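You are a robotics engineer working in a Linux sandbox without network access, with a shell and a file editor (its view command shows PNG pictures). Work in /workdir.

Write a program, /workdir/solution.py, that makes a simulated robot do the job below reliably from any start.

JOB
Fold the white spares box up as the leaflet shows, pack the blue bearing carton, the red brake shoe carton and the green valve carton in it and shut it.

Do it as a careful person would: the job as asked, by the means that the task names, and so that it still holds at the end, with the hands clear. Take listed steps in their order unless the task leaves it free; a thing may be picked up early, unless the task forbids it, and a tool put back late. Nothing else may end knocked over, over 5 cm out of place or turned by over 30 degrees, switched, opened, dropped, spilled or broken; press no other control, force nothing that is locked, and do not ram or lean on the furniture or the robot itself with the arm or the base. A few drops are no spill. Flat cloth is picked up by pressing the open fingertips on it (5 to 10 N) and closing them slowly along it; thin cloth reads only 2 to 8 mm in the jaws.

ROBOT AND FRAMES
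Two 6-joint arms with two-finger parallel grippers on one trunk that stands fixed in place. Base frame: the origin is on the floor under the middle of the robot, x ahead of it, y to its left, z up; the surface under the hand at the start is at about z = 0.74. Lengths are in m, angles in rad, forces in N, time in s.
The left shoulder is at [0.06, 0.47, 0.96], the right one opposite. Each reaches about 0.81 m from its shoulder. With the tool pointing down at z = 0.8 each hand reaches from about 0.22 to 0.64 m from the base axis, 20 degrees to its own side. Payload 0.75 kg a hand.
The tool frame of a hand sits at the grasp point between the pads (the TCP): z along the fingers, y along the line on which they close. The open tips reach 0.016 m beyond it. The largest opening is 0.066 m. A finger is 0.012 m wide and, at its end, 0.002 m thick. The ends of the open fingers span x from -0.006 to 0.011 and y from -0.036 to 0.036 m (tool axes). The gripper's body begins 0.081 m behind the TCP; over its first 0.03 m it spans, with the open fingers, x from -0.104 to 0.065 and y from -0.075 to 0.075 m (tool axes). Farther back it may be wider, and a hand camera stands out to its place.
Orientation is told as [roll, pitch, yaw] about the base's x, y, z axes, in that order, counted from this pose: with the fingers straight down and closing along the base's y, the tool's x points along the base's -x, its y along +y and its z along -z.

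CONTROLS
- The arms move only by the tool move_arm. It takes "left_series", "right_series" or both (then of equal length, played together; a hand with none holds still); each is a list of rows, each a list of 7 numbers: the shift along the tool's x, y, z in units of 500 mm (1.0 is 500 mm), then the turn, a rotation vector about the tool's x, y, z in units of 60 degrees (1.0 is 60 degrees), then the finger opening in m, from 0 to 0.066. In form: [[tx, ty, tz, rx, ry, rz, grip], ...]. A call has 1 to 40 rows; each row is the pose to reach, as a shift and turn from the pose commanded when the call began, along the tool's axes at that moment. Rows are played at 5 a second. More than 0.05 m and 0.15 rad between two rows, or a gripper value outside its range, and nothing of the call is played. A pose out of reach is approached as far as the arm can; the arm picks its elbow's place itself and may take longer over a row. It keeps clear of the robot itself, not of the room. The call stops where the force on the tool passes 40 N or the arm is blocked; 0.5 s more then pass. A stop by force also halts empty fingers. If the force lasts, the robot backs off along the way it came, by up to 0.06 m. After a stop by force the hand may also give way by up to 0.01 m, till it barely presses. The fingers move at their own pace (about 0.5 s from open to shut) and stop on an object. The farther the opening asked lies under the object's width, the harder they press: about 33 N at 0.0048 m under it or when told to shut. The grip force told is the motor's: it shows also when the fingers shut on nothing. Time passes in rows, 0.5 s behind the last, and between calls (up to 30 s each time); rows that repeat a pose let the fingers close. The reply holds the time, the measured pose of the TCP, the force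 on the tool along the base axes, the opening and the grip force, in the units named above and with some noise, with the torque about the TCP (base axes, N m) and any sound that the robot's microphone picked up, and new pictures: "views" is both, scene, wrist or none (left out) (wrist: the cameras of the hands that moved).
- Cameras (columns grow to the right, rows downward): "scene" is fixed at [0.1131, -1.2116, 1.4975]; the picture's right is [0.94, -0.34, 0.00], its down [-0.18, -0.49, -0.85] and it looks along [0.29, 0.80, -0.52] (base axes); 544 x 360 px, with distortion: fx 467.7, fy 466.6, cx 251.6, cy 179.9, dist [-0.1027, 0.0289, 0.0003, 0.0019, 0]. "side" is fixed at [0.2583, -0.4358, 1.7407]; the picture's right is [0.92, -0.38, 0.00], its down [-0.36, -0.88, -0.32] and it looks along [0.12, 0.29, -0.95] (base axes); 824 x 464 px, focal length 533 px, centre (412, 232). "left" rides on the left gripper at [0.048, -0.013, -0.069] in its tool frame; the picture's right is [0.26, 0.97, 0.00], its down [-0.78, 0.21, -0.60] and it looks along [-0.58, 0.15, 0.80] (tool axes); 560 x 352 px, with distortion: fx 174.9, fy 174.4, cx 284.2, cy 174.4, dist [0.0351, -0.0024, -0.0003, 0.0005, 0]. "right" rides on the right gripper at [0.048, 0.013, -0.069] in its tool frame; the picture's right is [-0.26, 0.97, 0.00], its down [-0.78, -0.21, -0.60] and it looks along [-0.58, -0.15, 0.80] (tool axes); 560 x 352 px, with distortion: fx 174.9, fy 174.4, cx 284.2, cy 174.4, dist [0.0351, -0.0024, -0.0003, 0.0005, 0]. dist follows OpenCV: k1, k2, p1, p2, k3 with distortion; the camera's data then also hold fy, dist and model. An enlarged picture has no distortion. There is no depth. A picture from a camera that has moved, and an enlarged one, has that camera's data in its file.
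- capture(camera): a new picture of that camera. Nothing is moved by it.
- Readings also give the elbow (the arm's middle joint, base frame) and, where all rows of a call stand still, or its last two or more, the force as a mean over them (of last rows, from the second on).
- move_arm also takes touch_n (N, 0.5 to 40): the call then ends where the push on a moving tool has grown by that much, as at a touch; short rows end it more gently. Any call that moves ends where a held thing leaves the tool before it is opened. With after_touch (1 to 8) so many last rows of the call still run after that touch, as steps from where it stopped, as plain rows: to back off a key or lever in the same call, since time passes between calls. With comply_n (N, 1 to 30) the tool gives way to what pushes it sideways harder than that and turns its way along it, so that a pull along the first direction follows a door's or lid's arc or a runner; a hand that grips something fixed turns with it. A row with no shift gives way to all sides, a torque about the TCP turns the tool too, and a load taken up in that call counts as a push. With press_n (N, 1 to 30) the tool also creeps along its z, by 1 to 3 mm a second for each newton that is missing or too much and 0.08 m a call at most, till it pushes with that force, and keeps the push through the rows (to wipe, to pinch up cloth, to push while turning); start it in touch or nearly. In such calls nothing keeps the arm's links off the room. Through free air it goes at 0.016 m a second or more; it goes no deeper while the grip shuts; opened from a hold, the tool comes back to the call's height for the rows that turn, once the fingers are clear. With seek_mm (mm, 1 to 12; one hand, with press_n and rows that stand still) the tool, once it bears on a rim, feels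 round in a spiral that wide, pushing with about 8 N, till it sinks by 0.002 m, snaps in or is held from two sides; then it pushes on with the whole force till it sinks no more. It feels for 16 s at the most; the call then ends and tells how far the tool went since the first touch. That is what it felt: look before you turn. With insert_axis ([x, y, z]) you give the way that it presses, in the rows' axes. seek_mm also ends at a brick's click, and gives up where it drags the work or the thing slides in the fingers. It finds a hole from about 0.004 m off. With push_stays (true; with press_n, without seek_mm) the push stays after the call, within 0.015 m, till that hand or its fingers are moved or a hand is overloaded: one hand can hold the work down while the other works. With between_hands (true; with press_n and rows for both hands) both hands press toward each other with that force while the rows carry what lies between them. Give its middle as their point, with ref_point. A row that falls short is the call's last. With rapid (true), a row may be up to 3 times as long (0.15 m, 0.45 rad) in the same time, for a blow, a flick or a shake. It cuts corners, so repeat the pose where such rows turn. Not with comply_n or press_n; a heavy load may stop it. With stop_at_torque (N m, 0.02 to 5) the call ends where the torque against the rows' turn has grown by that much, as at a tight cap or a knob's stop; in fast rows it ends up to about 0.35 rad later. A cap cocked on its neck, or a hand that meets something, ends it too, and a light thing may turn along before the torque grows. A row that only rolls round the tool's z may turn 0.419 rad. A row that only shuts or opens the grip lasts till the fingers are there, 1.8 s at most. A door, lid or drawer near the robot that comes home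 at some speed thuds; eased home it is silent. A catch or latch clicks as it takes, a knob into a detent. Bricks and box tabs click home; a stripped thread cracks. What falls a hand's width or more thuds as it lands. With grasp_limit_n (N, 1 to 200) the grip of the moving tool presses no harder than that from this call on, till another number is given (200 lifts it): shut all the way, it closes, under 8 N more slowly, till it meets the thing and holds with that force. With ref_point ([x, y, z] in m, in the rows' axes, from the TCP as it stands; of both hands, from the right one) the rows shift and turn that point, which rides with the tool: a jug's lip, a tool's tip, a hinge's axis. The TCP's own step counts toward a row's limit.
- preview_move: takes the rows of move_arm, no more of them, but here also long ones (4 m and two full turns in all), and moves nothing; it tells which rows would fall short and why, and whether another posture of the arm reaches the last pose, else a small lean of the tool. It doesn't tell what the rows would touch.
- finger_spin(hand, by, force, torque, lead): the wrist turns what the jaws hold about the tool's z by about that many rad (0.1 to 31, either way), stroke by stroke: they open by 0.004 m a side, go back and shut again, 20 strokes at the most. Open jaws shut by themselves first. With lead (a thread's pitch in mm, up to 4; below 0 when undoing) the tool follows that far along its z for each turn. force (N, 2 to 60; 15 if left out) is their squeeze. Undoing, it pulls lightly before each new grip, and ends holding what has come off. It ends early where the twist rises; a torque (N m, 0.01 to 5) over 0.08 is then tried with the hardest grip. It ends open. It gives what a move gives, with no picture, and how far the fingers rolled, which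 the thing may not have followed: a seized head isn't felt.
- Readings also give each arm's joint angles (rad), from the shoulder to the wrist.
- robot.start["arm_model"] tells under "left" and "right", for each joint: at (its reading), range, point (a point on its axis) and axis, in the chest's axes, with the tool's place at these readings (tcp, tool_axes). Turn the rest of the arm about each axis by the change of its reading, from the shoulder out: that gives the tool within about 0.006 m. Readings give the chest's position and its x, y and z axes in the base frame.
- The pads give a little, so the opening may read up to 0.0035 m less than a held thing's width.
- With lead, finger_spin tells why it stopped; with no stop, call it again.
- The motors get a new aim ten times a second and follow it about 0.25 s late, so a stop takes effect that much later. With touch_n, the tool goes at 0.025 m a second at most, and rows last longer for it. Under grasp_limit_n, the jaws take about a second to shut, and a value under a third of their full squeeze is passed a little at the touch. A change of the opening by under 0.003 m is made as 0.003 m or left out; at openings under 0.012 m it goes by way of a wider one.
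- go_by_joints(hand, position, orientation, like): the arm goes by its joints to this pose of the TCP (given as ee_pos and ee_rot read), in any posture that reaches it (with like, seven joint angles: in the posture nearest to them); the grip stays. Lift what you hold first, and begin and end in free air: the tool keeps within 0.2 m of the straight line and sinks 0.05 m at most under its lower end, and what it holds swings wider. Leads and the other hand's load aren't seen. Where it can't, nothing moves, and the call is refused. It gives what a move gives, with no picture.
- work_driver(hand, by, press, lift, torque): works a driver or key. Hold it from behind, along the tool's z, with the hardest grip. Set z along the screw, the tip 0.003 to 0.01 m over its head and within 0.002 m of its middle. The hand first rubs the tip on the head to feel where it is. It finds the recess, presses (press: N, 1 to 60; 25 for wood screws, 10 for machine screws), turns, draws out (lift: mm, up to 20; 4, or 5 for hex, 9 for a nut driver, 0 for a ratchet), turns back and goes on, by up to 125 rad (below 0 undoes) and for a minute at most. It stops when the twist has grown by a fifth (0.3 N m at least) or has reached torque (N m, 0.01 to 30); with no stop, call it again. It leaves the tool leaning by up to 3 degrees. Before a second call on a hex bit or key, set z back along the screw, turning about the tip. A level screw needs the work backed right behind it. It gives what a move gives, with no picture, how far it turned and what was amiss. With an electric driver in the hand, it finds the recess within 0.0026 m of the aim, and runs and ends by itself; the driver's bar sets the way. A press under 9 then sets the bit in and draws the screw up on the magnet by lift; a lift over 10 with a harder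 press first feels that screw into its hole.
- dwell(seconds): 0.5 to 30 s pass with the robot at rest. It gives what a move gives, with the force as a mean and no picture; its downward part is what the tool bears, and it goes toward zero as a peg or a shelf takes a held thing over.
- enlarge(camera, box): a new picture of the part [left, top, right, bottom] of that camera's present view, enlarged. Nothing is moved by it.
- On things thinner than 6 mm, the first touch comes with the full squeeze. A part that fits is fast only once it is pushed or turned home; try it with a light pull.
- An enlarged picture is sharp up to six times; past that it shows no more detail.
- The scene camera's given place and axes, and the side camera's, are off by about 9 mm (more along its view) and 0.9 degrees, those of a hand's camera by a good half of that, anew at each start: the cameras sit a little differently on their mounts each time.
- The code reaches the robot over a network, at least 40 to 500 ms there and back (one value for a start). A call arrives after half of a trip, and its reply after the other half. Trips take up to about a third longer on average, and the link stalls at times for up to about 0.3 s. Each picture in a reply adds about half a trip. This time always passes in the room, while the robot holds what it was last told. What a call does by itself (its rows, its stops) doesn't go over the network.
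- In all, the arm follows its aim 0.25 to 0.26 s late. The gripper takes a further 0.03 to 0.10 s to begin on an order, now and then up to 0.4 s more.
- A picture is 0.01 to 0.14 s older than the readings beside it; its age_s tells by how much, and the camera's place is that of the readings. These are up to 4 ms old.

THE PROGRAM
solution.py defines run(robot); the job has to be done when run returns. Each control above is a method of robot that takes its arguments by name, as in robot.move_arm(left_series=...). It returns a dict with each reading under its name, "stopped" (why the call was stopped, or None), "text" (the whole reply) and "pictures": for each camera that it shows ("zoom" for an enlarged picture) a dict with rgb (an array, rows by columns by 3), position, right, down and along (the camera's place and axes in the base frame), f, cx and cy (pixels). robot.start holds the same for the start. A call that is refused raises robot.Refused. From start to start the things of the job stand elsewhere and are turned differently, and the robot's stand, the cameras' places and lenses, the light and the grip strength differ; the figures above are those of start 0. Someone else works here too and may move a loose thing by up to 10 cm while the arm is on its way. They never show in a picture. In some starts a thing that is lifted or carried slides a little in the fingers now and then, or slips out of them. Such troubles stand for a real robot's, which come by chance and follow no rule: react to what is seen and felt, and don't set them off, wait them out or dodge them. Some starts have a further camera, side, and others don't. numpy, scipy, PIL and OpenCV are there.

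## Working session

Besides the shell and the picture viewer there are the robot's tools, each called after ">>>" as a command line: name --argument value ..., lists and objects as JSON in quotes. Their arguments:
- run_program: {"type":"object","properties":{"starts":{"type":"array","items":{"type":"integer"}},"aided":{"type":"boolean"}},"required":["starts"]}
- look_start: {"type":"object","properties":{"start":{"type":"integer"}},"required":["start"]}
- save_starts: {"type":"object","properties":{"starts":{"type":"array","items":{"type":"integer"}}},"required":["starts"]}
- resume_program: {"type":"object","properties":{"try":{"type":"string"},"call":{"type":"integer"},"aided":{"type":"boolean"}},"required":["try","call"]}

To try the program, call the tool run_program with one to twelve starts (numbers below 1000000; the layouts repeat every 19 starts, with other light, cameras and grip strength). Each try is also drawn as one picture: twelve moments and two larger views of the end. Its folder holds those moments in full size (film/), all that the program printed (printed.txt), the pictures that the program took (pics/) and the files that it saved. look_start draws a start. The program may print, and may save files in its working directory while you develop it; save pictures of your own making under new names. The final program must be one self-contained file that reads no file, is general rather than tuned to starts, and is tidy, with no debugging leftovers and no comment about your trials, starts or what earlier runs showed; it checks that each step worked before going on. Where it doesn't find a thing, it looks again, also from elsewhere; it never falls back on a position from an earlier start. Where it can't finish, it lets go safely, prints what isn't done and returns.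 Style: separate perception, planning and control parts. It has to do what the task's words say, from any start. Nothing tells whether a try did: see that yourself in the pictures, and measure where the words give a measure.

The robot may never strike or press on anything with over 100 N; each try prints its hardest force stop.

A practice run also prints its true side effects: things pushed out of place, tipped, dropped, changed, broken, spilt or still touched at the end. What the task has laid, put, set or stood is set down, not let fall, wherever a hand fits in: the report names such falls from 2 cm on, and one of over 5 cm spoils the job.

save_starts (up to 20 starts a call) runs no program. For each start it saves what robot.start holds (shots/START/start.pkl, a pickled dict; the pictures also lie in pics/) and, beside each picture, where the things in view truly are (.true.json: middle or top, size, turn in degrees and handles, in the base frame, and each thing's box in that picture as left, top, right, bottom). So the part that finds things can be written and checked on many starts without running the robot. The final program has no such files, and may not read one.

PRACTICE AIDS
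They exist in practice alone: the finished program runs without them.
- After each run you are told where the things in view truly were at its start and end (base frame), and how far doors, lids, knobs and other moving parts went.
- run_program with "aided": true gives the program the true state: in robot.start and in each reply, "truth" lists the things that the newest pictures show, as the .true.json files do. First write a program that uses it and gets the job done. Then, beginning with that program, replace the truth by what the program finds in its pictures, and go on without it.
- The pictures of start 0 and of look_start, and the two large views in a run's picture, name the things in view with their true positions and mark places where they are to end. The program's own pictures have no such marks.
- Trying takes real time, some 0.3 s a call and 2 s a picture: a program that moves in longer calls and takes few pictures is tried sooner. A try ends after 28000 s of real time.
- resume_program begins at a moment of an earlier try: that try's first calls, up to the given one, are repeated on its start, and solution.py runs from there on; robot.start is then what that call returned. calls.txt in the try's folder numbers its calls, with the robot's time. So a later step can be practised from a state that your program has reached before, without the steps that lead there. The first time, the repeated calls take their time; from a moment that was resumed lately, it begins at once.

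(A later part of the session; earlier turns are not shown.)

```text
truly, at the end (base frame, m): white spares box middle [0.379, -0.083, 0.741], turned -168.0 degrees; blue bearing carton middle [0.341, -0.057, 0.752], turned -79.0 degrees; white spares box inside top [0.379, -0.084, 0.743], turned -168.0 degrees; red brake shoe carton middle [0.408, -0.056, 0.752], turned -78.0 degrees; green valve carton middle [0.366, -0.125, 0.752], turned 102.0 degrees; white spares box lid middle [0.38, -0.09, 0.792], turned to 93.9 degrees (shut 90.0, open 0.0); white spares box wall top middle [0.363, -0.006, 0.795], turned to 82.9 degrees (shut 90.0, open 0.0); white spares box inner wall middle [0.364, -0.01, 0.769], turned to 96.3 degrees (shut 90.0, open 0.0); white spares box lid flap middle [0.365, -0.014, 0.768], turned to 85.9 degrees (shut 90.0, open 0.0); white spares box front wall middle [0.362, -0.003, 0.768], turned to 89.5 degrees (shut 90.0, open 0.0); white spares box right lid wing middle [0.284, -0.107, 0.772], turned to 88.1 degrees (shut 90.0, open 0.0); white spares box right side middle [0.28, -0.104, 0.768], turned to 89.7 degrees (shut 90.0, open 0.0); white spares box right front ear middle [0.292, -0.021, 0.768], turned to 89.6 degrees (shut 90.0, open 0.0); white spares box back wall middle [0.396, -0.164, 0.768], turned to 87.7 degrees (shut 90.0, open 0.0); white spares box right back ear middle [0.324, -0.174, 0.768], turned to 89.5 degrees (shut 90.0, open 0.0); white spares box left lid wing middle [0.476, -0.067, 0.772], turned to 88.1 degrees (shut 90.0, open 0.0)
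truly, parts that move: white spares box right side turns from 90 (shut) to 0 (open) degrees: 0 at the start, 0 to 144.7 on the way, 89.7 at the end; white spares box front wall turns from 90 (shut) to 0 (open) degrees: -0 at the start, -3.3 to 90.6 on the way, 89.5 at the end; white spares box right front ear turns from 90 (shut) to 0 (open) degrees: -0 at the start, -19.3 to 153.4 on the way, 89.6 at the end; white spares box wall top turns from 90 (shut) to 0 (open) degrees: -0 at the start, -0.3 to 84.2 on the way, 82.9 at the end; white spares box back wall turns from 90 (shut) to 0 (open) degrees: -0 at the start, -0.8 to 90.5 on the way, 87.7 at the end; white spares box right back ear turns from 90 (shut) to 0 (open) degrees: 0 at the start, -19.6 to 153.2 on the way, 89.5 at the end; white spares box inner wall turns from 90 (shut) to 0 (open) degrees: -0 at the start, -0 to 137.7 on the way, 96.3 at the end; white spares box left side turns from 90 (shut) to 0 (open) degrees: 0 at the start, 0 to 144.2 on the way, 89.7 at the end
The box is folded, packed and shut.

start 306: the program ran to its end; ended at 1312 s after 612 calls; force stops 0; side effects: none; picture: runs/067_start306/film.png
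truly, at the start (base frame, m): white spares box middle [0.447, -0.09, 0.741], turned -178.0 degrees; blue bearing carton middle [0.384, 0.256, 0.749], turned 119.0 degrees; white spares box inside top [0.447, -0.092, 0.743], turned -178.0 degrees; red brake shoe carton middle [0.655, 0.27, 0.749], turned -70.0 degrees; green valve carton middle [0.486, 0.228, 0.749], turned -70.0 degrees; grey hip guide middle [0.48, 0.372, 0.781], turned -90.0 degrees; grey hip guide middle [0.335, 0.372, 0.781], turned -90.0 degrees; orange knee pommel middle [0.587, 0.355, 0.782], turned -90.0 degrees; green foam cell middle [0.476, 0.445, 0.768], turned -87.0 degrees; yellow foam cell middle [0.393, 0.445, 0.762], turned -88.0 degrees; white spares box right side middle [0.319, -0.095, 0.741], turned to 0.0 degrees (shut 90.0, open 0.0); white spares box right front ear middle [0.315, 0.012, 0.741], turned to -0.0 degrees (shut 90.0, open 0.0); green foam cell middle [0.559, 0.445, 0.768], turned -87.0 degrees; green foam cell middle [0.31, 0.445, 0.768], turned -88.0 degrees; white spares box right back ear middle [0.323, -0.203, 0.741], turned to 0.0 degrees (shut 90.0, open 0.0); white spares box front wall middle [0.443, 0.018, 0.741], turned to -0.0 degrees (shut 90.0, open 0.0)
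truly, at the end (base frame, m): white spares box middle [0.384, -0.083, 0.741], turned -168.0 degrees; blue bearing carton middle [0.349, -0.062, 0.752], turned 102.0 degrees; white spares box inside top [0.385, -0.085, 0.743], turned -168.0 degrees; red brake shoe carton middle [0.413, -0.062, 0.752], turned -78.0 degrees; green valve carton middle [0.371, -0.127, 0.752], turned -78.0 degrees; white spares box lid middle [0.386, -0.09, 0.791], turned to 94.7 degrees (shut 90.0, open 0.0); white spares box wall top middle [0.368, -0.006, 0.795], turned to 85.9 degrees (shut 90.0, open 0.0); white spares box inner wall middle [0.369, -0.01, 0.769], turned to 93.3 degrees (shut 90.0, open 0.0); white spares box lid flap middle [0.37, -0.015, 0.766], turned to 85.4 degrees (shut 90.0, open 0.0); white spares box front wall middle [0.368, -0.003, 0.768], turned to 89.5 degrees (shut 90.0, open 0.0); white spares box right lid wing middle [0.29, -0.108, 0.771], turned to 88.1 degrees (shut 90.0, open 0.0); white spares box right side middle [0.285, -0.104, 0.768], turned to 89.7 degrees (shut 90.0, open 0.0); white spares box right front ear middle [0.297, -0.021, 0.768], turned to 89.6 degrees (shut 90.0, open 0.0); white spares box back wall middle [0.401, -0.164, 0.768], turned to 87.8 degrees (shut 90.0, open 0.0); white spares box right back ear middle [0.329, -0.175, 0.768], turned to 89.5 degrees (shut 90.0, open 0.0); white spares box left lid wing middle [0.481, -0.068, 0.771], turned to 88.1 degrees (shut 90.0, open 0.0)
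truly, parts that move: white spares box right side turns from 90 (shut) to 0 (open) degrees: 0 at the start, 0 to 144.3 on the way, 89.7 at the end; white spares box right front ear turns from 90 (shut) to 0 (open) degrees: -0 at the start, -18.4 to 154.1 on the way, 89.6 at the end; white spares box right back ear turns from 90 (shut) to 0 (open) degrees: 0 at the start, -18.7 to 153.6 on the way, 89.5 at the end; white spares box front wall turns from 90 (shut) to 0 (open) degrees: -0 at the start, -1.4 to 90.8 on the way, 89.5 at the end; white spares box back wall turns from 90 (shut) to 0 (open) degrees: -0 at the start, -0.6 to 90.5 on the way, 87.8 at the end; white spares box right lid wing turns from 90 (shut) to 0 (open) degrees: 0 at the start, 0 to 147 on the way, 88.1 at the end; white spares box lid turns from 90 (shut) to 0 (open) degrees: 0 at the start, -0.4 to 94.7 on the way, 94.7 at the end; white spares box left back ear turns from 90 (shut) to 0 (open) degrees: 0 at the start, -19.8 to 154.9 on the way, 89.5 at the end
The box is folded, packed and shut.

start 307: the program ran to its end; ended at 1352 s after 684 calls; force stops 0; side effects: none; picture: runs/067_start307/film.png
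truly, at the start (base frame, m): white spares box middle [0.408, -0.093, 0.741], turned 161.0 degrees; blue bearing carton middle [0.329, 0.227, 0.749], turned 151.0 degrees; white spares box inside top [0.407, -0.095, 0.743], turned 161.0 degrees; red brake shoe carton middle [0.618, 0.261, 0.749], turned -11.0 degrees; green valve carton middle [0.424, 0.23, 0.749], turned 26.0 degrees; white spares box right side middle [0.286, -0.051, 0.741], turned to 0.0 degrees (shut 90.0, open 0.0); white spares box right back ear middle [0.251, -0.153, 0.741], turned to 0.0 degrees (shut 90.0, open 0.0); white spares box back wall middle [0.372, -0.195, 0.741], turned to -0.0 degrees (shut 90.0, open 0.0); white spares box right front ear middle [0.322, 0.051, 0.741], turned to -0.0 degrees (shut 90.0, open 0.0); white spares box front wall middle [0.443, 0.009, 0.741], turned to -0.0 degrees (shut 90.0, open 0.0); white spares box wall top middle [0.453, 0.038, 0.741], turned to -0.0 degrees (shut 90.0, open 0.0); white spares box inner wall middle [0.462, 0.065, 0.741], turned to -0.0 degrees (shut 90.0, open 0.0); white spares box left side middle [0.529, -0.135, 0.741], turned to 0.0 degrees (shut 90.0, open 0.0); white spares box right lid wing middle [0.226, -0.257, 0.741], turned to 0.0 degrees (shut 90.0, open 0.0); white spares box lid middle [0.338, -0.293, 0.741], turned to 0.0 degrees (shut 90.0, open 0.0); white spares box left back ear middle [0.493, -0.237, 0.741], turned to 0.0 degrees (shut 90.0, open 0.0)
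truly, at the end (base frame, m): white spares box middle [0.384, -0.09, 0.741], turned -170.0 degrees; blue bearing carton middle [0.348, -0.068, 0.752], turned 101.0 degrees; white spares box inside top [0.384, -0.091, 0.743], turned -170.0 degrees; red brake shoe carton middle [0.412, -0.069, 0.752], turned -80.0 degrees; green valve carton middle [0.37, -0.135, 0.752], turned -79.0 degrees; white spares box lid middle [0.385, -0.097, 0.791], turned to 94.7 degrees (shut 90.0, open 0.0); white spares box wall top middle [0.37, -0.012, 0.795], turned to 85.0 degrees (shut 90.0, open 0.0); white spares box inner wall middle [0.371, -0.016, 0.769], turned to 94.2 degrees (shut 90.0, open 0.0); white spares box lid flap middle [0.372, -0.021, 0.766], turned to 85.9 degrees (shut 90.0, open 0.0); white spares box front wall middle [0.37, -0.009, 0.768], turned to 89.5 degrees (shut 90.0, open 0.0); white spares box right lid wing middle [0.289, -0.111, 0.771], turned to 88.1 degrees (shut 90.0, open 0.0); white spares box right side middle [0.284, -0.108, 0.768], turned to 89.7 degrees (shut 90.0, open 0.0); white spares box right front ear middle [0.299, -0.025, 0.768], turned to 89.6 degrees (shut 90.0, open 0.0); white spares box back wall middle [0.399, -0.171, 0.768], turned to 87.8 degrees (shut 90.0, open 0.0); white spares box right back ear middle [0.327, -0.18, 0.768], turned to 89.5 degrees (shut 90.0, open 0.0); white spares box left lid wing middle [0.481, -0.077, 0.771], turned to 88.1 degrees (shut 90.0, open 0.0)
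truly, parts that move: white spares box right side turns from 90 (shut) to 0 (open) degrees: 0 at the start, 0 to 143.5 on the way, 89.7 at the end; white spares box right back ear turns from 90 (shut) to 0 (open) degrees: 0 at the start, -16.2 to 154.2 on the way, 89.5 at the end; white spares box back wall turns from 90 (shut) to 0 (open) degrees: -0 at the start, -0.6 to 90.5 on the way, 87.8 at the end; white spares box right front ear turns from 90 (shut) to 0 (open) degrees: -0 at the start, -15.9 to 153.2 on the way, 89.6 at the end; white spares box front wall turns from 90 (shut) to 0 (open) degrees: -0 at the start, -1.8 to 90.6 on the way, 89.5 at the end; white spares box wall top turns from 90 (shut) to 0 (open) degrees: -0 at the start, -0.8 to 87.4 on the way, 85 at the end; white spares box inner wall turns from 90 (shut) to 0 (open) degrees: -0 at the start, -0 to 136.7 on the way, 94.2 at the end; white spares box left side turns from 90 (shut) to 0 (open) degrees: 0 at the start, 0 to 144.2 on the way, 89.7 at the end
The box is folded, packed and shut.

start 308: the program ran to its end; ended at 1452 s after 702 calls; force stops 0; side effects: none; picture: runs/067_start308/film.png
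truly, at the start (base frame, m): white spares box middle [0.382, -0.072, 0.741], turned -168.0 degrees; blue bearing carton middle [0.297, 0.164, 0.749], turned 71.0 degrees; white spares box inside top [0.382, -0.073, 0.743], turned -168.0 degrees; red brake shoe carton middle [0.452, 0.236, 0.749], turned 125.0 degrees; green valve carton middle [0.654, 0.217, 0.749], turned 50.0 degrees; grey hip guide middle [0.335, 0.372, 0.781], turned -90.0 degrees; grey hip guide middle [0.48, 0.372, 0.781], turned -90.0 degrees; yellow foam cell middle [0.393, 0.445, 0.762], turned -88.0 degrees; green foam cell middle [0.476, 0.445, 0.768], turned -87.0 degrees; white spares box front wall middle [0.359, 0.034, 0.741], turned to -0.0 degrees (shut 90.0, open 0.0); green foam cell middle [0.31, 0.445, 0.768], turned -88.0 degrees; orange knee pommel middle [0.587, 0.355, 0.782], turned -90.0 degrees; white spares box right side middle [0.257, -0.099, 0.741], turned to 0.0 degrees (shut 90.0, open 0.0); white spares box wall top middle [0.352, 0.063, 0.741], turned to -0.0 degrees (shut 90.0, open 0.0); white spares box right front ear middle [0.234, 0.006, 0.741], turned to -0.0 degrees (shut 90.0, open 0.0); white spares box inner wall middle [0.346, 0.092, 0.741], turned to -0.0 degrees (shut 90.0, open 0.0)
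truly, at the end (base frame, m): white spares box middle [0.385, -0.081, 0.741], turned -169.0 degrees; blue bearing carton middle [0.347, -0.055, 0.752], turned 101.0 degrees; white spares box inside top [0.386, -0.083, 0.743], turned -169.0 degrees; red brake shoe carton middle [0.412, -0.056, 0.752], turned 101.0 degrees; green valve carton middle [0.368, -0.118, 0.752], turned 101.0 degrees; white spares box lid middle [0.387, -0.088, 0.792], turned to 94.1 degrees (shut 90.0, open 0.0); white spares box wall top middle [0.37, -0.004, 0.795], turned to 82.1 degrees (shut 90.0, open 0.0); white spares box inner wall middle [0.371, -0.008, 0.769], turned to 97.1 degrees (shut 90.0, open 0.0); white spares box lid flap middle [0.372, -0.013, 0.767], turned to 85.7 degrees (shut 90.0, open 0.0); white spares box right lid wing middle [0.29, -0.105, 0.771], turned to 88.0 degrees (shut 90.0, open 0.0); white spares box front wall middle [0.37, -0.001, 0.768], turned to 89.5 degrees (shut 90.0, open 0.0); white spares box right side middle [0.286, -0.101, 0.768], turned to 89.7 degrees (shut 90.0, open 0.0); white spares box right front ear middle [0.299, -0.018, 0.768], turned to 89.6 degrees (shut 90.0, open 0.0); white spares box back wall middle [0.401, -0.163, 0.768], turned to 87.7 degrees (shut 90.0, open 0.0); white spares box right back ear middle [0.33, -0.172, 0.768], turned to 89.5 degrees (shut 90.0, open 0.0); white spares box left lid wing middle [0.482, -0.067, 0.771], turned to 88.0 degrees (shut 90.0, open 0.0)
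truly, parts that move: white spares box front wall turns from 90 (shut) to 0 (open) degrees: -0 at the start, -1.5 to 90.6 on the way, 89.5 at the end; white spares box right side turns from 90 (shut) to 0 (open) degrees: 0 at the start, 0 to 143.6 on the way, 89.7 at the end; white spares box wall top turns from 90 (shut) to 0 (open) degrees: -0 at the start, -3.1 to 83.5 on the way, 82.1 at the end; white spares box right front ear turns from 90 (shut) to 0 (open) degrees: -0 at the start, -16.4 to 153.5 on the way, 89.6 at the end; white spares box inner wall turns from 90 (shut) to 0 (open) degrees: -0 at the start, -0 to 137.2 on the way, 97.1 at the end; white spares box right back ear turns from 90 (shut) to 0 (open) degrees: 0 at the start, -16.6 to 153.6 on the way, 89.5 at the end; white spares box back wall turns from 90 (shut) to 0 (open) degrees: -0 at the start, -0.4 to 90.5 on the way, 87.7 at the end; white spares box right lid wing turns from 90 (shut) to 0 (open) degrees: 0 at the start, 0 to 145.9 on the way, 88 at the end
The box is folded, packed and shut.

start 309: the program ran to its end; ended at 1229 s after 647 calls; force stops 0; side effects: none; picture: runs/067_start309/film.png
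truly, at the start (base frame, m): white spares box middle [0.431, -0.124, 0.741], turned -169.0 degrees; blue bearing carton middle [0.436, 0.123, 0.749], turned 57.0 degrees; white spares box inside top [0.431, -0.126, 0.743], turned -169.0 degrees; red brake shoe carton middle [0.467, 0.233, 0.749], turned -118.0 degrees; green valve carton middle [0.554, 0.142, 0.749], turned 77.0 degrees; grey hip guide middle [0.335, 0.322, 0.781], turned -90.0 degrees; white spares box right front ear middle [0.284, -0.043, 0.741], turned to -0.0 degrees (shut 90.0, open 0.0); white spares box right side middle [0.305, -0.148, 0.741], turned to 0.0 degrees (shut 90.0, open 0.0); white spares box inner wall middle [0.399, 0.04, 0.741], turned to -0.0 degrees (shut 90.0, open 0.0); grey hip guide middle [0.48, 0.322, 0.781], turned -90.0 degrees; white spares box wall top middle [0.404, 0.012, 0.741], turned to -0.0 degrees (shut 90.0, open 0.0); green foam cell middle [0.31, 0.395, 0.768], turned -88.0 degrees; white spares box front wall middle [0.41, -0.018, 0.741], turned to -0.0 degrees (shut 90.0, open 0.0); yellow foam cell middle [0.393, 0.395, 0.762], turned -88.0 degrees; white spares box right back ear middle [0.325, -0.254, 0.741], turned to 0.0 degrees (shut 90.0, open 0.0); green foam cell middle [0.476, 0.395, 0.768], turned -87.0 degrees
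truly, at the end (base frame, m): white spares box middle [0.381, -0.091, 0.741], turned -170.0 degrees; blue bearing carton middle [0.345, -0.068, 0.752], turned 100.0 degrees; white spares box inside top [0.381, -0.093, 0.743], turned -170.0 degrees; red brake shoe carton middle [0.41, -0.067, 0.752], turned -80.0 degrees; green valve carton middle [0.366, -0.132, 0.752], turned 100.0 degrees; white spares box lid middle [0.382, -0.098, 0.791], turned to 94.4 degrees (shut 90.0, open 0.0); white spares box wall top middle [0.367, -0.014, 0.795], turned to 85.4 degrees (shut 90.0, open 0.0); white spares box inner wall middle [0.368, -0.018, 0.769], turned to 93.8 degrees (shut 90.0, open 0.0); white spares box lid flap middle [0.369, -0.022, 0.766], turned to 85.4 degrees (shut 90.0, open 0.0); white spares box front wall middle [0.367, -0.011, 0.768], turned to 89.5 degrees (shut 90.0, open 0.0); white spares box right lid wing middle [0.286, -0.113, 0.771], turned to 88.1 degrees (shut 90.0, open 0.0); white spares box right side middle [0.281, -0.109, 0.768], turned to 89.7 degrees (shut 90.0, open 0.0); white spares box right front ear middle [0.296, -0.027, 0.768], turned to 89.6 degrees (shut 90.0, open 0.0); white spares box back wall middle [0.395, -0.173, 0.768], turned to 88.0 degrees (shut 90.0, open 0.0); white spares box right back ear middle [0.324, -0.181, 0.768], turned to 89.5 degrees (shut 90.0, open 0.0); white spares box left lid wing middle [0.478, -0.079, 0.771], turned to 88.1 degrees (shut 90.0, open 0.0)
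truly, parts that move: white spares box right front ear turns from 90 (shut) to 0 (open) degrees: -0 at the start, -16 to 153.6 on the way, 89.6 at the end; white spares box right side turns from 90 (shut) to 0 (open) degrees: 0 at the start, 0 to 143.5 on the way, 89.7 at the end; white spares box inner wall turns from 90 (shut) to 0 (open) degrees: -0 at the start, -0 to 140 on the way, 93.8 at the end; white spares box wall top turns from 90 (shut) to 0 (open) degrees: -0 at the start, -0.1 to 87.5 on the way, 85.4 at the end; white spares box front wall turns from 90 (shut) to 0 (open) degrees: -0 at the start, -2.1 to 91.1 on the way, 89.5 at the end; white spares box right back ear turns from 90 (shut) to 0 (open) degrees: 0 at the start, -16.3 to 153.8 on the way, 89.5 at the end; white spares box back wall turns from 90 (shut) to 0 (open) degrees: -0 at the start, -0.6 to 90.5 on the way, 88 at the end; white spares box right lid wing turns from 90 (shut) to 0 (open) degrees: 0 at the start, 0 to 146.6 on the way, 88.1 at the end
The box is folded, packed and shut.
```

View /workdir/runs/067_start301/film.png

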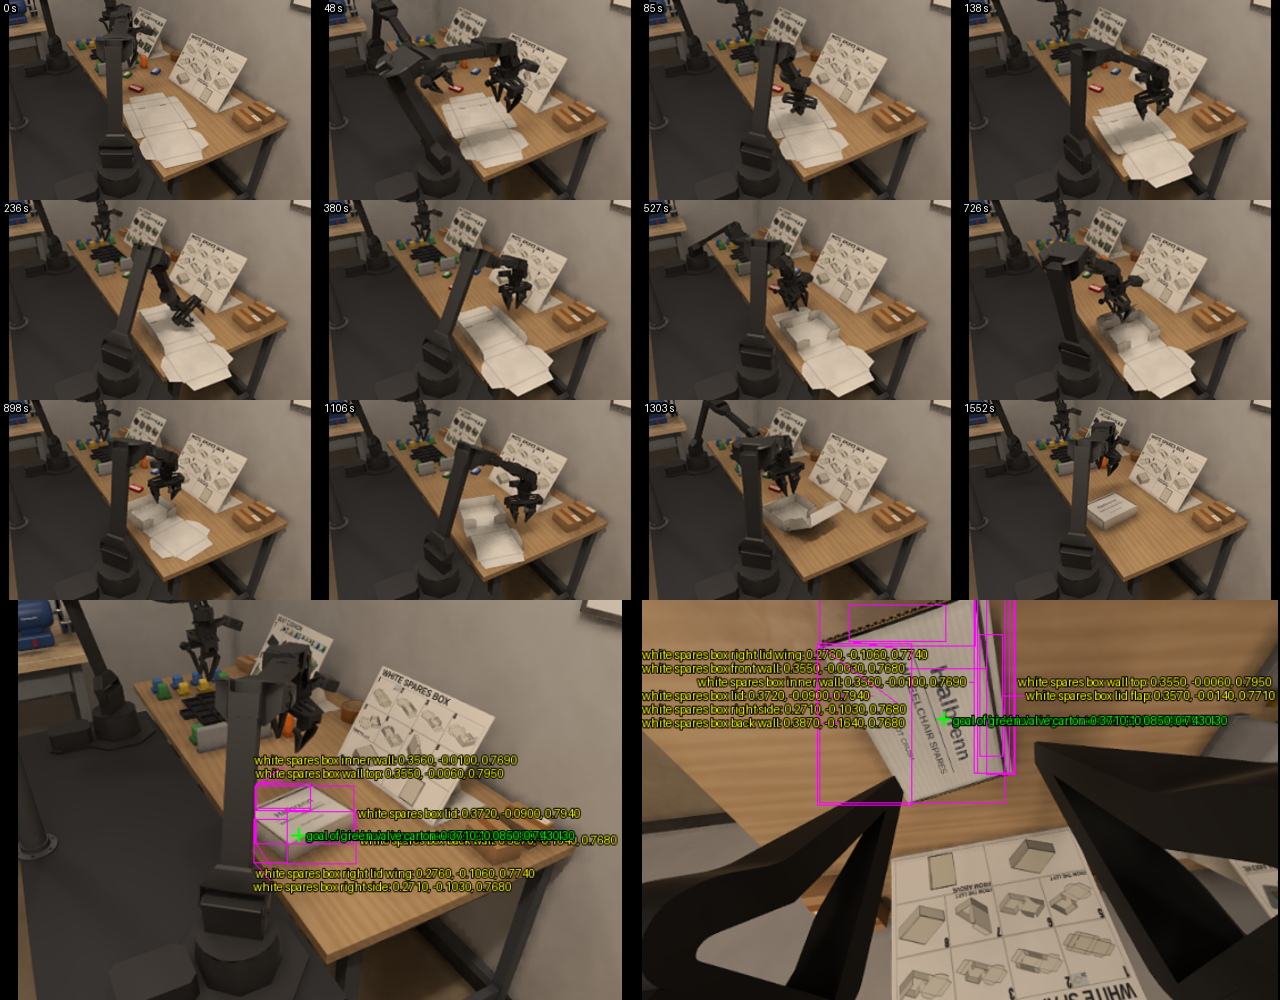

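View /workdir/runs/067_start308/film.png

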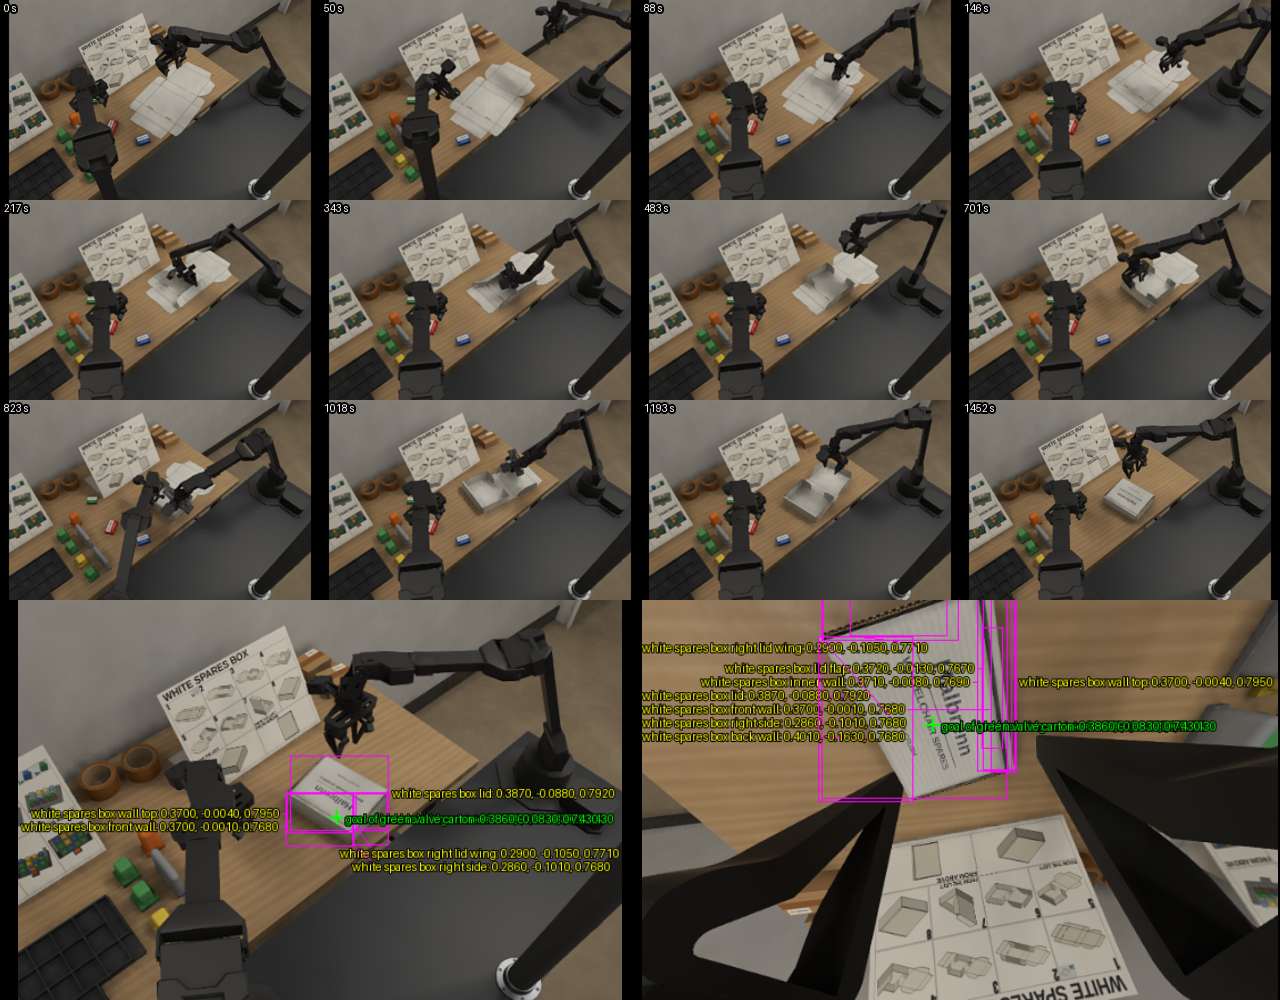

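```bash
cd /workdir; ls runs/067_start308; grep -c click runs/067_start308/calls.txt; for d in runs/067_*; do echo $d $(wc -l < $d/printed.txt); done
```

```text
calls.txt
film
film.png
pics
printed.txt
solution.py
0
runs/067_start300 1
runs/067_start301 2
runs/067_start302 2
runs/067_start303 1
runs/067_start304 1
runs/067_start305 1
runs/067_start306 1
runs/067_start307 1
runs/067_start308 1
runs/067_start309 1
```

>>> run_program --starts '[310,311,312,313,314,315,316,317,318]'

```text
start 310: the program ran to its end; ended at 1352 s after 650 calls; force stops 0; side effects: none; picture: runs/068_start310/film.png
truly, at the start (base frame, m): white spares box middle [0.465, -0.078, 0.741], turned -167.0 degrees; blue bearing carton middle [0.474, 0.309, 0.749], turned 86.0 degrees; white spares box inside top [0.466, -0.08, 0.743], turned -167.0 degrees; red brake shoe carton middle [0.422, 0.231, 0.749], turned -10.0 degrees; green valve carton middle [0.639, 0.15, 0.749], turned 103.0 degrees; white spares box right side middle [0.341, -0.107, 0.741], turned to 0.0 degrees (shut 90.0, open 0.0); white spares box right front ear middle [0.316, -0.002, 0.741], turned to -0.0 degrees (shut 90.0, open 0.0); white spares box front wall middle [0.441, 0.027, 0.741], turned to -0.0 degrees (shut 90.0, open 0.0); white spares box wall top middle [0.434, 0.057, 0.741], turned to -0.0 degrees (shut 90.0, open 0.0); white spares box right back ear middle [0.365, -0.212, 0.741], turned to 0.0 degrees (shut 90.0, open 0.0); white spares box inner wall middle [0.427, 0.085, 0.741], turned to -0.0 degrees (shut 90.0, open 0.0); white spares box back wall middle [0.49, -0.183, 0.741], turned to -0.0 degrees (shut 90.0, open 0.0); grey hip guide middle [0.385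, 0.422, 0.781], turned -90.0 degrees; white spares box left side middle [0.59, -0.049, 0.741], turned to 0.0 degrees (shut 90.0, open 0.0); white spares box left front ear middle [0.566, 0.056, 0.741], turned to -0.0 degrees (shut 90.0, open 0.0); white spares box right lid wing middle [0.4, -0.314, 0.741], turned to 0.0 degrees (shut 90.0, open 0.0)
truly, at the end (base frame, m): white spares box middle [0.379, -0.083, 0.741], turned -168.0 degrees; blue bearing carton middle [0.343, -0.061, 0.752], turned 102.0 degrees; white spares box inside top [0.379, -0.084, 0.743], turned -168.0 degrees; red brake shoe carton middle [0.406, -0.06, 0.752], turned -78.0 degrees; green valve carton middle [0.365, -0.129, 0.752], turned 102.0 degrees; white spares box lid middle [0.38, -0.09, 0.791], turned to 94.5 degrees (shut 90.0, open 0.0); white spares box wall top middle [0.363, -0.006, 0.795], turned to 84.2 degrees (shut 90.0, open 0.0); white spares box inner wall middle [0.364, -0.009, 0.769], turned to 95.0 degrees (shut 90.0, open 0.0); white spares box lid flap middle [0.365, -0.014, 0.766], turned to 85.3 degrees (shut 90.0, open 0.0); white spares box front wall middle [0.362, -0.002, 0.768], turned to 89.5 degrees (shut 90.0, open 0.0); white spares box right lid wing middle [0.284, -0.107, 0.771], turned to 88.1 degrees (shut 90.0, open 0.0); white spares box right side middle [0.279, -0.103, 0.768], turned to 89.7 degrees (shut 90.0, open 0.0); white spares box right front ear middle [0.292, -0.02, 0.768], turned to 89.6 degrees (shut 90.0, open 0.0); white spares box back wall middle [0.395, -0.164, 0.768], turned to 87.8 degrees (shut 90.0, open 0.0); white spares box right back ear middle [0.323, -0.174, 0.768], turned to 89.5 degrees (shut 90.0, open 0.0);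 white spares box left lid wing middle [0.475, -0.068, 0.771], turned to 88.1 degrees (shut 90.0, open 0.0)
truly, parts that move: white spares box right side turns from 90 (shut) to 0 (open) degrees: 0 at the start, 0 to 143.8 on the way, 89.7 at the end; white spares box right front ear turns from 90 (shut) to 0 (open) degrees: -0 at the start, -17 to 153.8 on the way, 89.6 at the end; white spares box front wall turns from 90 (shut) to 0 (open) degrees: -0 at the start, -1.7 to 90.7 on the way, 89.5 at the end; white spares box wall top turns from 90 (shut) to 0 (open) degrees: -0 at the start, -0.1 to 86.5 on the way, 84.2 at the end; white spares box right back ear turns from 90 (shut) to 0 (open) degrees: 0 at the start, -17.2 to 153.5 on the way, 89.5 at the end; white spares box inner wall turns from 90 (shut) to 0 (open) degrees: -0 at the start, -0 to 138.9 on the way, 95 at the end; white spares box back wall turns from 90 (shut) to 0 (open) degrees: -0 at the start, -0.7 to 90.5 on the way, 87.8 at the end; white spares box left side turns from 90 (shut) to 0 (open) degrees: 0 at the start, 0 to 144.8 on the way, 89.7 at the end
Starting this step afresh: the red carton is not in the jaws
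The box is folded, packed and shut.

start 311: the program ran to its end; ended at 1620 s after 678 calls; force stops 0; side effects: none; picture: runs/068_start311/film.png
truly, at the start (base frame, m): white spares box middle [0.401, -0.135, 0.741], turned -159.0 degrees; blue bearing carton middle [0.592, 0.085, 0.749], turned -136.0 degrees; white spares box inside top [0.402, -0.137, 0.743], turned -159.0 degrees; red brake shoe carton middle [0.37, 0.16, 0.749], turned 50.0 degrees; green valve carton middle [0.483, 0.133, 0.749], turned 67.0 degrees; white spares box right side middle [0.281, -0.18, 0.741], turned to 0.0 degrees (shut 90.0, open 0.0); white spares box right front ear middle [0.244, -0.079, 0.741], turned to -0.0 degrees (shut 90.0, open 0.0); grey hip guide middle [0.335, 0.272, 0.781], turned -90.0 degrees; white spares box front wall middle [0.363, -0.034, 0.741], turned to -0.0 degrees (shut 90.0, open 0.0); white spares box wall top middle [0.353, -0.006, 0.741], turned to -0.0 degrees (shut 90.0, open 0.0); white spares box right back ear middle [0.32, -0.281, 0.741], turned to 0.0 degrees (shut 90.0, open 0.0); white spares box inner wall middle [0.342, 0.022, 0.741], turned to -0.0 degrees (shut 90.0, open 0.0); white spares box back wall middle [0.44, -0.236, 0.741], turned to -0.0 degrees (shut 90.0, open 0.0); grey hip guide middle [0.48, 0.272, 0.781], turned -90.0 degrees; green foam cell middle [0.31, 0.345, 0.768], turned -88.0 degrees; white spares box left side middle [0.521, -0.09, 0.741], turned to 0.0 degrees (shut 90.0, open 0.0)
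truly, at the end (base frame, m): white spares box middle [0.369, -0.09, 0.741], turned -169.0 degrees; blue bearing carton middle [0.333, -0.068, 0.752], turned -79.0 degrees; white spares box inside top [0.369, -0.092, 0.743], turned -169.0 degrees; red brake shoe carton middle [0.399, -0.068, 0.752], turned 101.0 degrees; green valve carton middle [0.354, -0.132, 0.752], turned 101.0 degrees; white spares box lid middle [0.37, -0.097, 0.793], turned to 93.7 degrees (shut 90.0, open 0.0); white spares box wall top middle [0.353, -0.013, 0.795], turned to 84.5 degrees (shut 90.0, open 0.0); white spares box lid flap middle [0.355, -0.021, 0.769], turned to 86.1 degrees (shut 90.0, open 0.0); white spares box inner wall middle [0.354, -0.017, 0.769], turned to 94.7 degrees (shut 90.0, open 0.0); white spares box right lid wing middle [0.274, -0.113, 0.772], turned to 88.0 degrees (shut 90.0, open 0.0); white spares box front wall middle [0.353, -0.01, 0.768], turned to 89.5 degrees (shut 90.0, open 0.0); white spares box right side middle [0.269, -0.11, 0.768], turned to 89.7 degrees (shut 90.0, open 0.0); white spares box right front ear middle [0.283, -0.027, 0.768], turned to 89.6 degrees (shut 90.0, open 0.0); white spares box back wall middle [0.385, -0.171, 0.768], turned to 87.7 degrees (shut 90.0, open 0.0); white spares box right back ear middle [0.313, -0.181, 0.768], turned to 89.5 degrees (shut 90.0, open 0.0); white spares box left lid wing middle [0.465, -0.075, 0.772], turned to 88.0 degrees (shut 90.0, open 0.0)
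truly, parts that move: white spares box right side turns from 90 (shut) to 0 (open) degrees: 0 at the start, 0 to 143.4 on the way, 89.7 at the end; white spares box right front ear turns from 90 (shut) to 0 (open) degrees: -0 at the start, -15.6 to 153.6 on the way, 89.6 at the end; white spares box front wall turns from 90 (shut) to 0 (open) degrees: -0 at the start, -2.5 to 90.6 on the way, 89.5 at the end; white spares box wall top turns from 90 (shut) to 0 (open) degrees: -0 at the start, -0.6 to 86.4 on the way, 84.5 at the end; white spares box right back ear turns from 90 (shut) to 0 (open) degrees: 0 at the start, -16 to 154.8 on the way, 89.5 at the end; white spares box inner wall turns from 90 (shut) to 0 (open) degrees: -0 at the start, -0 to 136.2 on the way, 94.7 at the end; white spares box back wall turns from 90 (shut) to 0 (open) degrees: -0 at the start, -0.6 to 90.5 on the way, 87.7 at the end; white spares box left side turns from 90 (shut) to 0 (open) degrees: 0 at the start, 0 to 143.7 on the way, 89.7 at the end
The box is folded, packed and shut.

start 312: the program ran to its end; ended at 1382 s after 657 calls; force stops 0; side effects: none; picture: runs/068_start312/film.png
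truly, at the start (base frame, m): white spares box middle [0.379, -0.064, 0.741], turned 176.0 degrees; blue bearing carton middle [0.342, 0.288, 0.749], turned -153.0 degrees; white spares box inside top [0.378, -0.066, 0.743], turned 176.0 degrees; red brake shoe carton middle [0.615, 0.103, 0.749], turned 152.0 degrees; green valve carton middle [0.647, 0.198, 0.749], turned -63.0 degrees; white spares box right side middle [0.251, -0.056, 0.741], turned to 0.0 degrees (shut 90.0, open 0.0); white spares box right back ear middle [0.244, -0.163, 0.741], turned to 0.0 degrees (shut 90.0, open 0.0); white spares box right front ear middle [0.258, 0.052, 0.741], turned to -0.0 degrees (shut 90.0, open 0.0); white spares box back wall middle [0.371, -0.172, 0.741], turned to -0.0 degrees (shut 90.0, open 0.0); white spares box front wall middle [0.386, 0.044, 0.741], turned to -0.0 degrees (shut 90.0, open 0.0); white spares box wall top middle [0.388, 0.073, 0.741], turned to -0.0 degrees (shut 90.0, open 0.0); white spares box inner wall middle [0.39, 0.103, 0.741], turned to -0.0 degrees (shut 90.0, open 0.0); white spares box right lid wing middle [0.247, -0.271, 0.741], turned to 0.0 degrees (shut 90.0, open 0.0); white spares box left side middle [0.506, -0.073, 0.741], turned to 0.0 degrees (shut 90.0, open 0.0); white spares box lid middle [0.364, -0.275, 0.741], turned to 0.0 degrees (shut 90.0, open 0.0); white spares box left back ear middle [0.499, -0.18, 0.741], turned to 0.0 degrees (shut 90.0, open 0.0)
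truly, at the end (base frame, m): white spares box middle [0.379, -0.085, 0.741], turned -169.0 degrees; blue bearing carton middle [0.341, -0.064, 0.752], turned 101.0 degrees; white spares box inside top [0.38, -0.086, 0.743], turned -169.0 degrees; red brake shoe carton middle [0.406, -0.064, 0.752], turned 101.0 degrees; green valve carton middle [0.364, -0.127, 0.752], turned -79.0 degrees; white spares box lid middle [0.381, -0.092, 0.795], turned to 91.8 degrees (shut 90.0, open 0.0); white spares box wall top middle [0.364, -0.008, 0.795], turned to 86.4 degrees (shut 90.0, open 0.0); white spares box lid flap middle [0.365, -0.016, 0.774], turned to 87.9 degrees (shut 90.0, open 0.0); white spares box right lid wing middle [0.284, -0.108, 0.775], turned to 88.0 degrees (shut 90.0, open 0.0); white spares box inner wall middle [0.364, -0.011, 0.769], turned to 92.9 degrees (shut 90.0, open 0.0); white spares box front wall middle [0.363, -0.004, 0.768], turned to 89.5 degrees (shut 90.0, open 0.0); white spares box right side middle [0.28, -0.105, 0.768], turned to 89.7 degrees (shut 90.0, open 0.0); white spares box right front ear middle [0.293, -0.022, 0.768], turned to 89.6 degrees (shut 90.0, open 0.0); white spares box back wall middle [0.396, -0.166, 0.768], turned to 87.6 degrees (shut 90.0, open 0.0); white spares box left lid wing middle [0.476, -0.069, 0.775], turned to 88.0 degrees (shut 90.0, open 0.0); white spares box right back ear middle [0.324, -0.176, 0.768], turned to 89.5 degrees (shut 90.0, open 0.0)
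truly, parts that move: white spares box right side turns from 90 (shut) to 0 (open) degrees: 0 at the start, 0 to 144.8 on the way, 89.7 at the end; white spares box right back ear turns from 90 (shut) to 0 (open) degrees: 0 at the start, -19.8 to 153.4 on the way, 89.5 at the end; white spares box right front ear turns from 90 (shut) to 0 (open) degrees: -0 at the start, -19.5 to 154 on the way, 89.6 at the end; white spares box back wall turns from 90 (shut) to 0 (open) degrees: -0 at the start, -0.4 to 90.5 on the way, 87.6 at the end; white spares box front wall turns from 90 (shut) to 0 (open) degrees: -0 at the start, -1.9 to 90.8 on the way, 89.5 at the end; white spares box wall top turns from 90 (shut) to 0 (open) degrees: -0 at the start, -0.3 to 88.7 on the way, 86.4 at the end; white spares box inner wall turns from 90 (shut) to 0 (open) degrees: -0 at the start, -0 to 139.1 on the way, 92.9 at the end; white spares box right lid wing turns from 90 (shut) to 0 (open) degrees: 0 at the start, 0 to 146.3 on the way, 88 at the end
The box is folded, packed and shut.

start 313: the program ran to its end; ended at 1273 s after 630 calls; force stops 1, the hardest at 40 N; side effects: none; picture: runs/068_start313/film.png
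truly, at the start (base frame, m): white spares box middle [0.42, -0.123, 0.741], turned 168.0 degrees; blue bearing carton middle [0.577, 0.089, 0.749], turned 13.0 degrees; white spares box inside top [0.419, -0.125, 0.743], turned 168.0 degrees; red brake shoe carton middle [0.442, 0.21, 0.749], turned 23.0 degrees; green valve carton middle [0.593, 0.209, 0.749], turned -141.0 degrees; white spares box right side middle [0.294, -0.097, 0.741], turned to 0.0 degrees (shut 90.0, open 0.0); grey hip guide middle [0.335, 0.372, 0.781], turned -90.0 degrees; white spares box right back ear middle [0.272, -0.202, 0.741], turned to 0.0 degrees (shut 90.0, open 0.0); white spares box right front ear middle [0.317, 0.009, 0.741], turned to -0.0 degrees (shut 90.0, open 0.0); white spares box inner wall middle [0.454, 0.041, 0.741], turned to -0.0 degrees (shut 90.0, open 0.0); grey hip guide middle [0.48, 0.372, 0.781], turned -90.0 degrees; white spares box back wall middle [0.397, -0.229, 0.741], turned to -0.0 degrees (shut 90.0, open 0.0); white spares box front wall middle [0.442, -0.017, 0.741], turned to -0.0 degrees (shut 90.0, open 0.0); white spares box wall top middle [0.448, 0.012, 0.741], turned to -0.0 degrees (shut 90.0, open 0.0); orange knee pommel middle [0.587, 0.355, 0.782], turned -90.0 degrees; yellow foam cell middle [0.393, 0.445, 0.762], turned -88.0 degrees
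truly, at the end (base frame, m): white spares box middle [0.381, -0.082, 0.741], turned -169.0 degrees; blue bearing carton middle [0.343, -0.058, 0.752], turned -79.0 degrees; white spares box inside top [0.381, -0.084, 0.743], turned -169.0 degrees; red brake shoe carton middle [0.413, -0.056, 0.752], turned -79.0 degrees; green valve carton middle [0.367, -0.123, 0.752], turned 101.0 degrees; white spares box lid middle [0.383, -0.089, 0.796], turned to 91.4 degrees (shut 90.0, open 0.0); white spares box wall top middle [0.366, -0.005, 0.795], turned to 84.5 degrees (shut 90.0, open 0.0); white spares box lid flap middle [0.368, -0.013, 0.775], turned to 88.2 degrees (shut 90.0, open 0.0); white spares box inner wall middle [0.367, -0.009, 0.769], turned to 94.7 degrees (shut 90.0, open 0.0); white spares box right lid wing middle [0.286, -0.104, 0.776], turned to 88.0 degrees (shut 90.0, open 0.0); white spares box front wall middle [0.365, -0.002, 0.768], turned to 89.5 degrees (shut 90.0, open 0.0); white spares box right side middle [0.281, -0.102, 0.768], turned to 89.7 degrees (shut 90.0, open 0.0); white spares box right front ear middle [0.295, -0.019, 0.768], turned to 89.6 degrees (shut 90.0, open 0.0); white spares box back wall middle [0.397, -0.163, 0.768], turned to 87.5 degrees (shut 90.0, open 0.0); white spares box left lid wing middle [0.478, -0.066, 0.776], turned to 88.0 degrees (shut 90.0, open 0.0); white spares box right back ear middle [0.325, -0.173, 0.768], turned to 89.5 degrees (shut 90.0, open 0.0)
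truly, parts that move: white spares box right side turns from 90 (shut) to 0 (open) degrees: 0 at the start, 0 to 143.7 on the way, 89.7 at the end; white spares box right back ear turns from 90 (shut) to 0 (open) degrees: 0 at the start, -16.8 to 153.6 on the way, 89.5 at the end; white spares box right front ear turns from 90 (shut) to 0 (open) degrees: -0 at the start, -16.6 to 154 on the way, 89.6 at the end; white spares box inner wall turns from 90 (shut) to 0 (open) degrees: -0 at the start, -0 to 137.3 on the way, 94.7 at the end; white spares box back wall turns from 90 (shut) to 0 (open) degrees: -0 at the start, -0.6 to 90.5 on the way, 87.5 at the end; white spares box front wall turns from 90 (shut) to 0 (open) degrees: -0 at the start, -2.8 to 90.7 on the way, 89.5 at the end; white spares box wall top turns from 90 (shut) to 0 (open) degrees: -0 at the start, -0.2 to 86.6 on the way, 84.5 at the end; white spares box right lid wing turns from 90 (shut) to 0 (open) degrees: 0 at the start, 0 to 147.5 on the way, 88 at the end
Starting this step afresh: stopped in row 1 (right hand): the force on the tool passed its limit at 40 N (the readings are from after the stop); the commanded pose is now the measured one
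The box is folded, packed and shut.

start 314: the program ran to its end; ended at 1460 s after 671 calls; force stops 0; side effects: none; picture: runs/068_start314/film.png
truly, at the start (base frame, m): white spares box middle [0.429, -0.116, 0.741], turned 162.0 degrees; blue bearing carton middle [0.37, 0.15, 0.749], turned 15.0 degrees; white spares box inside top [0.428, -0.118, 0.743], turned 162.0 degrees; red brake shoe carton middle [0.39, 0.242, 0.749], turned 164.0 degrees; green valve carton middle [0.52, 0.217, 0.749], turned 27.0 degrees; grey hip guide middle [0.48, 0.372, 0.781], turned -90.0 degrees; grey hip guide middle [0.335, 0.372, 0.781], turned -90.0 degrees; orange knee pommel middle [0.587, 0.355, 0.782], turned -90.0 degrees; yellow foam cell middle [0.393, 0.445, 0.762], turned -88.0 degrees; green foam cell middle [0.476, 0.445, 0.768], turned -87.0 degrees; green foam cell middle [0.31, 0.445, 0.768], turned -88.0 degrees; green foam cell middle [0.559, 0.445, 0.768], turned -87.0 degrees; white spares box right back ear middle [0.273, -0.178, 0.741], turned to 0.0 degrees (shut 90.0, open 0.0); white spares box right side middle [0.307, -0.076, 0.741], turned to 0.0 degrees (shut 90.0, open 0.0); white spares box back wall middle [0.395, -0.219, 0.741], turned to -0.0 degrees (shut 90.0, open 0.0); white spares box inner wall middle [0.481, 0.043, 0.741], turned to -0.0 degrees (shut 90.0, open 0.0)
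truly, at the end (base frame, m): white spares box middle [0.385, -0.087, 0.741], turned -169.0 degrees; blue bearing carton middle [0.348, -0.064, 0.752], turned -79.0 degrees; white spares box inside top [0.386, -0.088, 0.743], turned -169.0 degrees; red brake shoe carton middle [0.415, -0.064, 0.752], turned 101.0 degrees; green valve carton middle [0.371, -0.132, 0.752], turned -79.0 degrees; white spares box lid middle [0.387, -0.093, 0.791], turned to 93.7 degrees (shut 90.0, open 0.0); white spares box wall top middle [0.37, -0.01, 0.795], turned to 85.8 degrees (shut 90.0, open 0.0); white spares box inner wall middle [0.371, -0.013, 0.769], turned to 93.4 degrees (shut 90.0, open 0.0); white spares box lid flap middle [0.372, -0.017, 0.766], turned to 86.3 degrees (shut 90.0, open 0.0); white spares box front wall middle [0.369, -0.006, 0.768], turned to 89.5 degrees (shut 90.0, open 0.0); white spares box right lid wing middle [0.29, -0.109, 0.771], turned to 88.1 degrees (shut 90.0, open 0.0); white spares box right front ear middle [0.299, -0.024, 0.768], turned to 89.6 degrees (shut 90.0, open 0.0); white spares box right side middle [0.286, -0.107, 0.768], turned to 89.7 degrees (shut 90.0, open 0.0); white spares box back wall middle [0.402, -0.167, 0.768], turned to 88.8 degrees (shut 90.0, open 0.0); white spares box right back ear middle [0.33, -0.178, 0.768], turned to 89.5 degrees (shut 90.0, open 0.0); white spares box left front ear middle [0.441, 0.004, 0.768], turned to 89.6 degrees (shut 90.0, open 0.0)
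truly, parts that move: white spares box right back ear turns from 90 (shut) to 0 (open) degrees: 0 at the start, -13.6 to 153.6 on the way, 89.5 at the end; white spares box right side turns from 90 (shut) to 0 (open) degrees: 0 at the start, 0 to 142.5 on the way, 89.7 at the end; white spares box back wall turns from 90 (shut) to 0 (open) degrees: -0 at the start, -0.9 to 90.5 on the way, 88.8 at the end; white spares box inner wall turns from 90 (shut) to 0 (open) degrees: -0 at the start, -0 to 136.9 on the way, 93.4 at the end; white spares box right lid wing turns from 90 (shut) to 0 (open) degrees: 0 at the start, 0 to 145.6 on the way, 88.1 at the end; white spares box lid turns from 90 (shut) to 0 (open) degrees: 0 at the start, -0.4 to 93.7 on the way, 93.7 at the end; white spares box right front ear turns from 90 (shut) to 0 (open) degrees: -0 at the start, -13.4 to 153.9 on the way, 89.6 at the end; white spares box front wall turns from 90 (shut) to 0 (open) degrees: -0 at the start, -1.9 to 91.3 on the way, 89.5 at the end
The box is folded, packed and shut.

start 315: the program ran to its end; ended at 1410 s after 725 calls; force stops 0; side effects: none; picture: runs/068_start315/film.png
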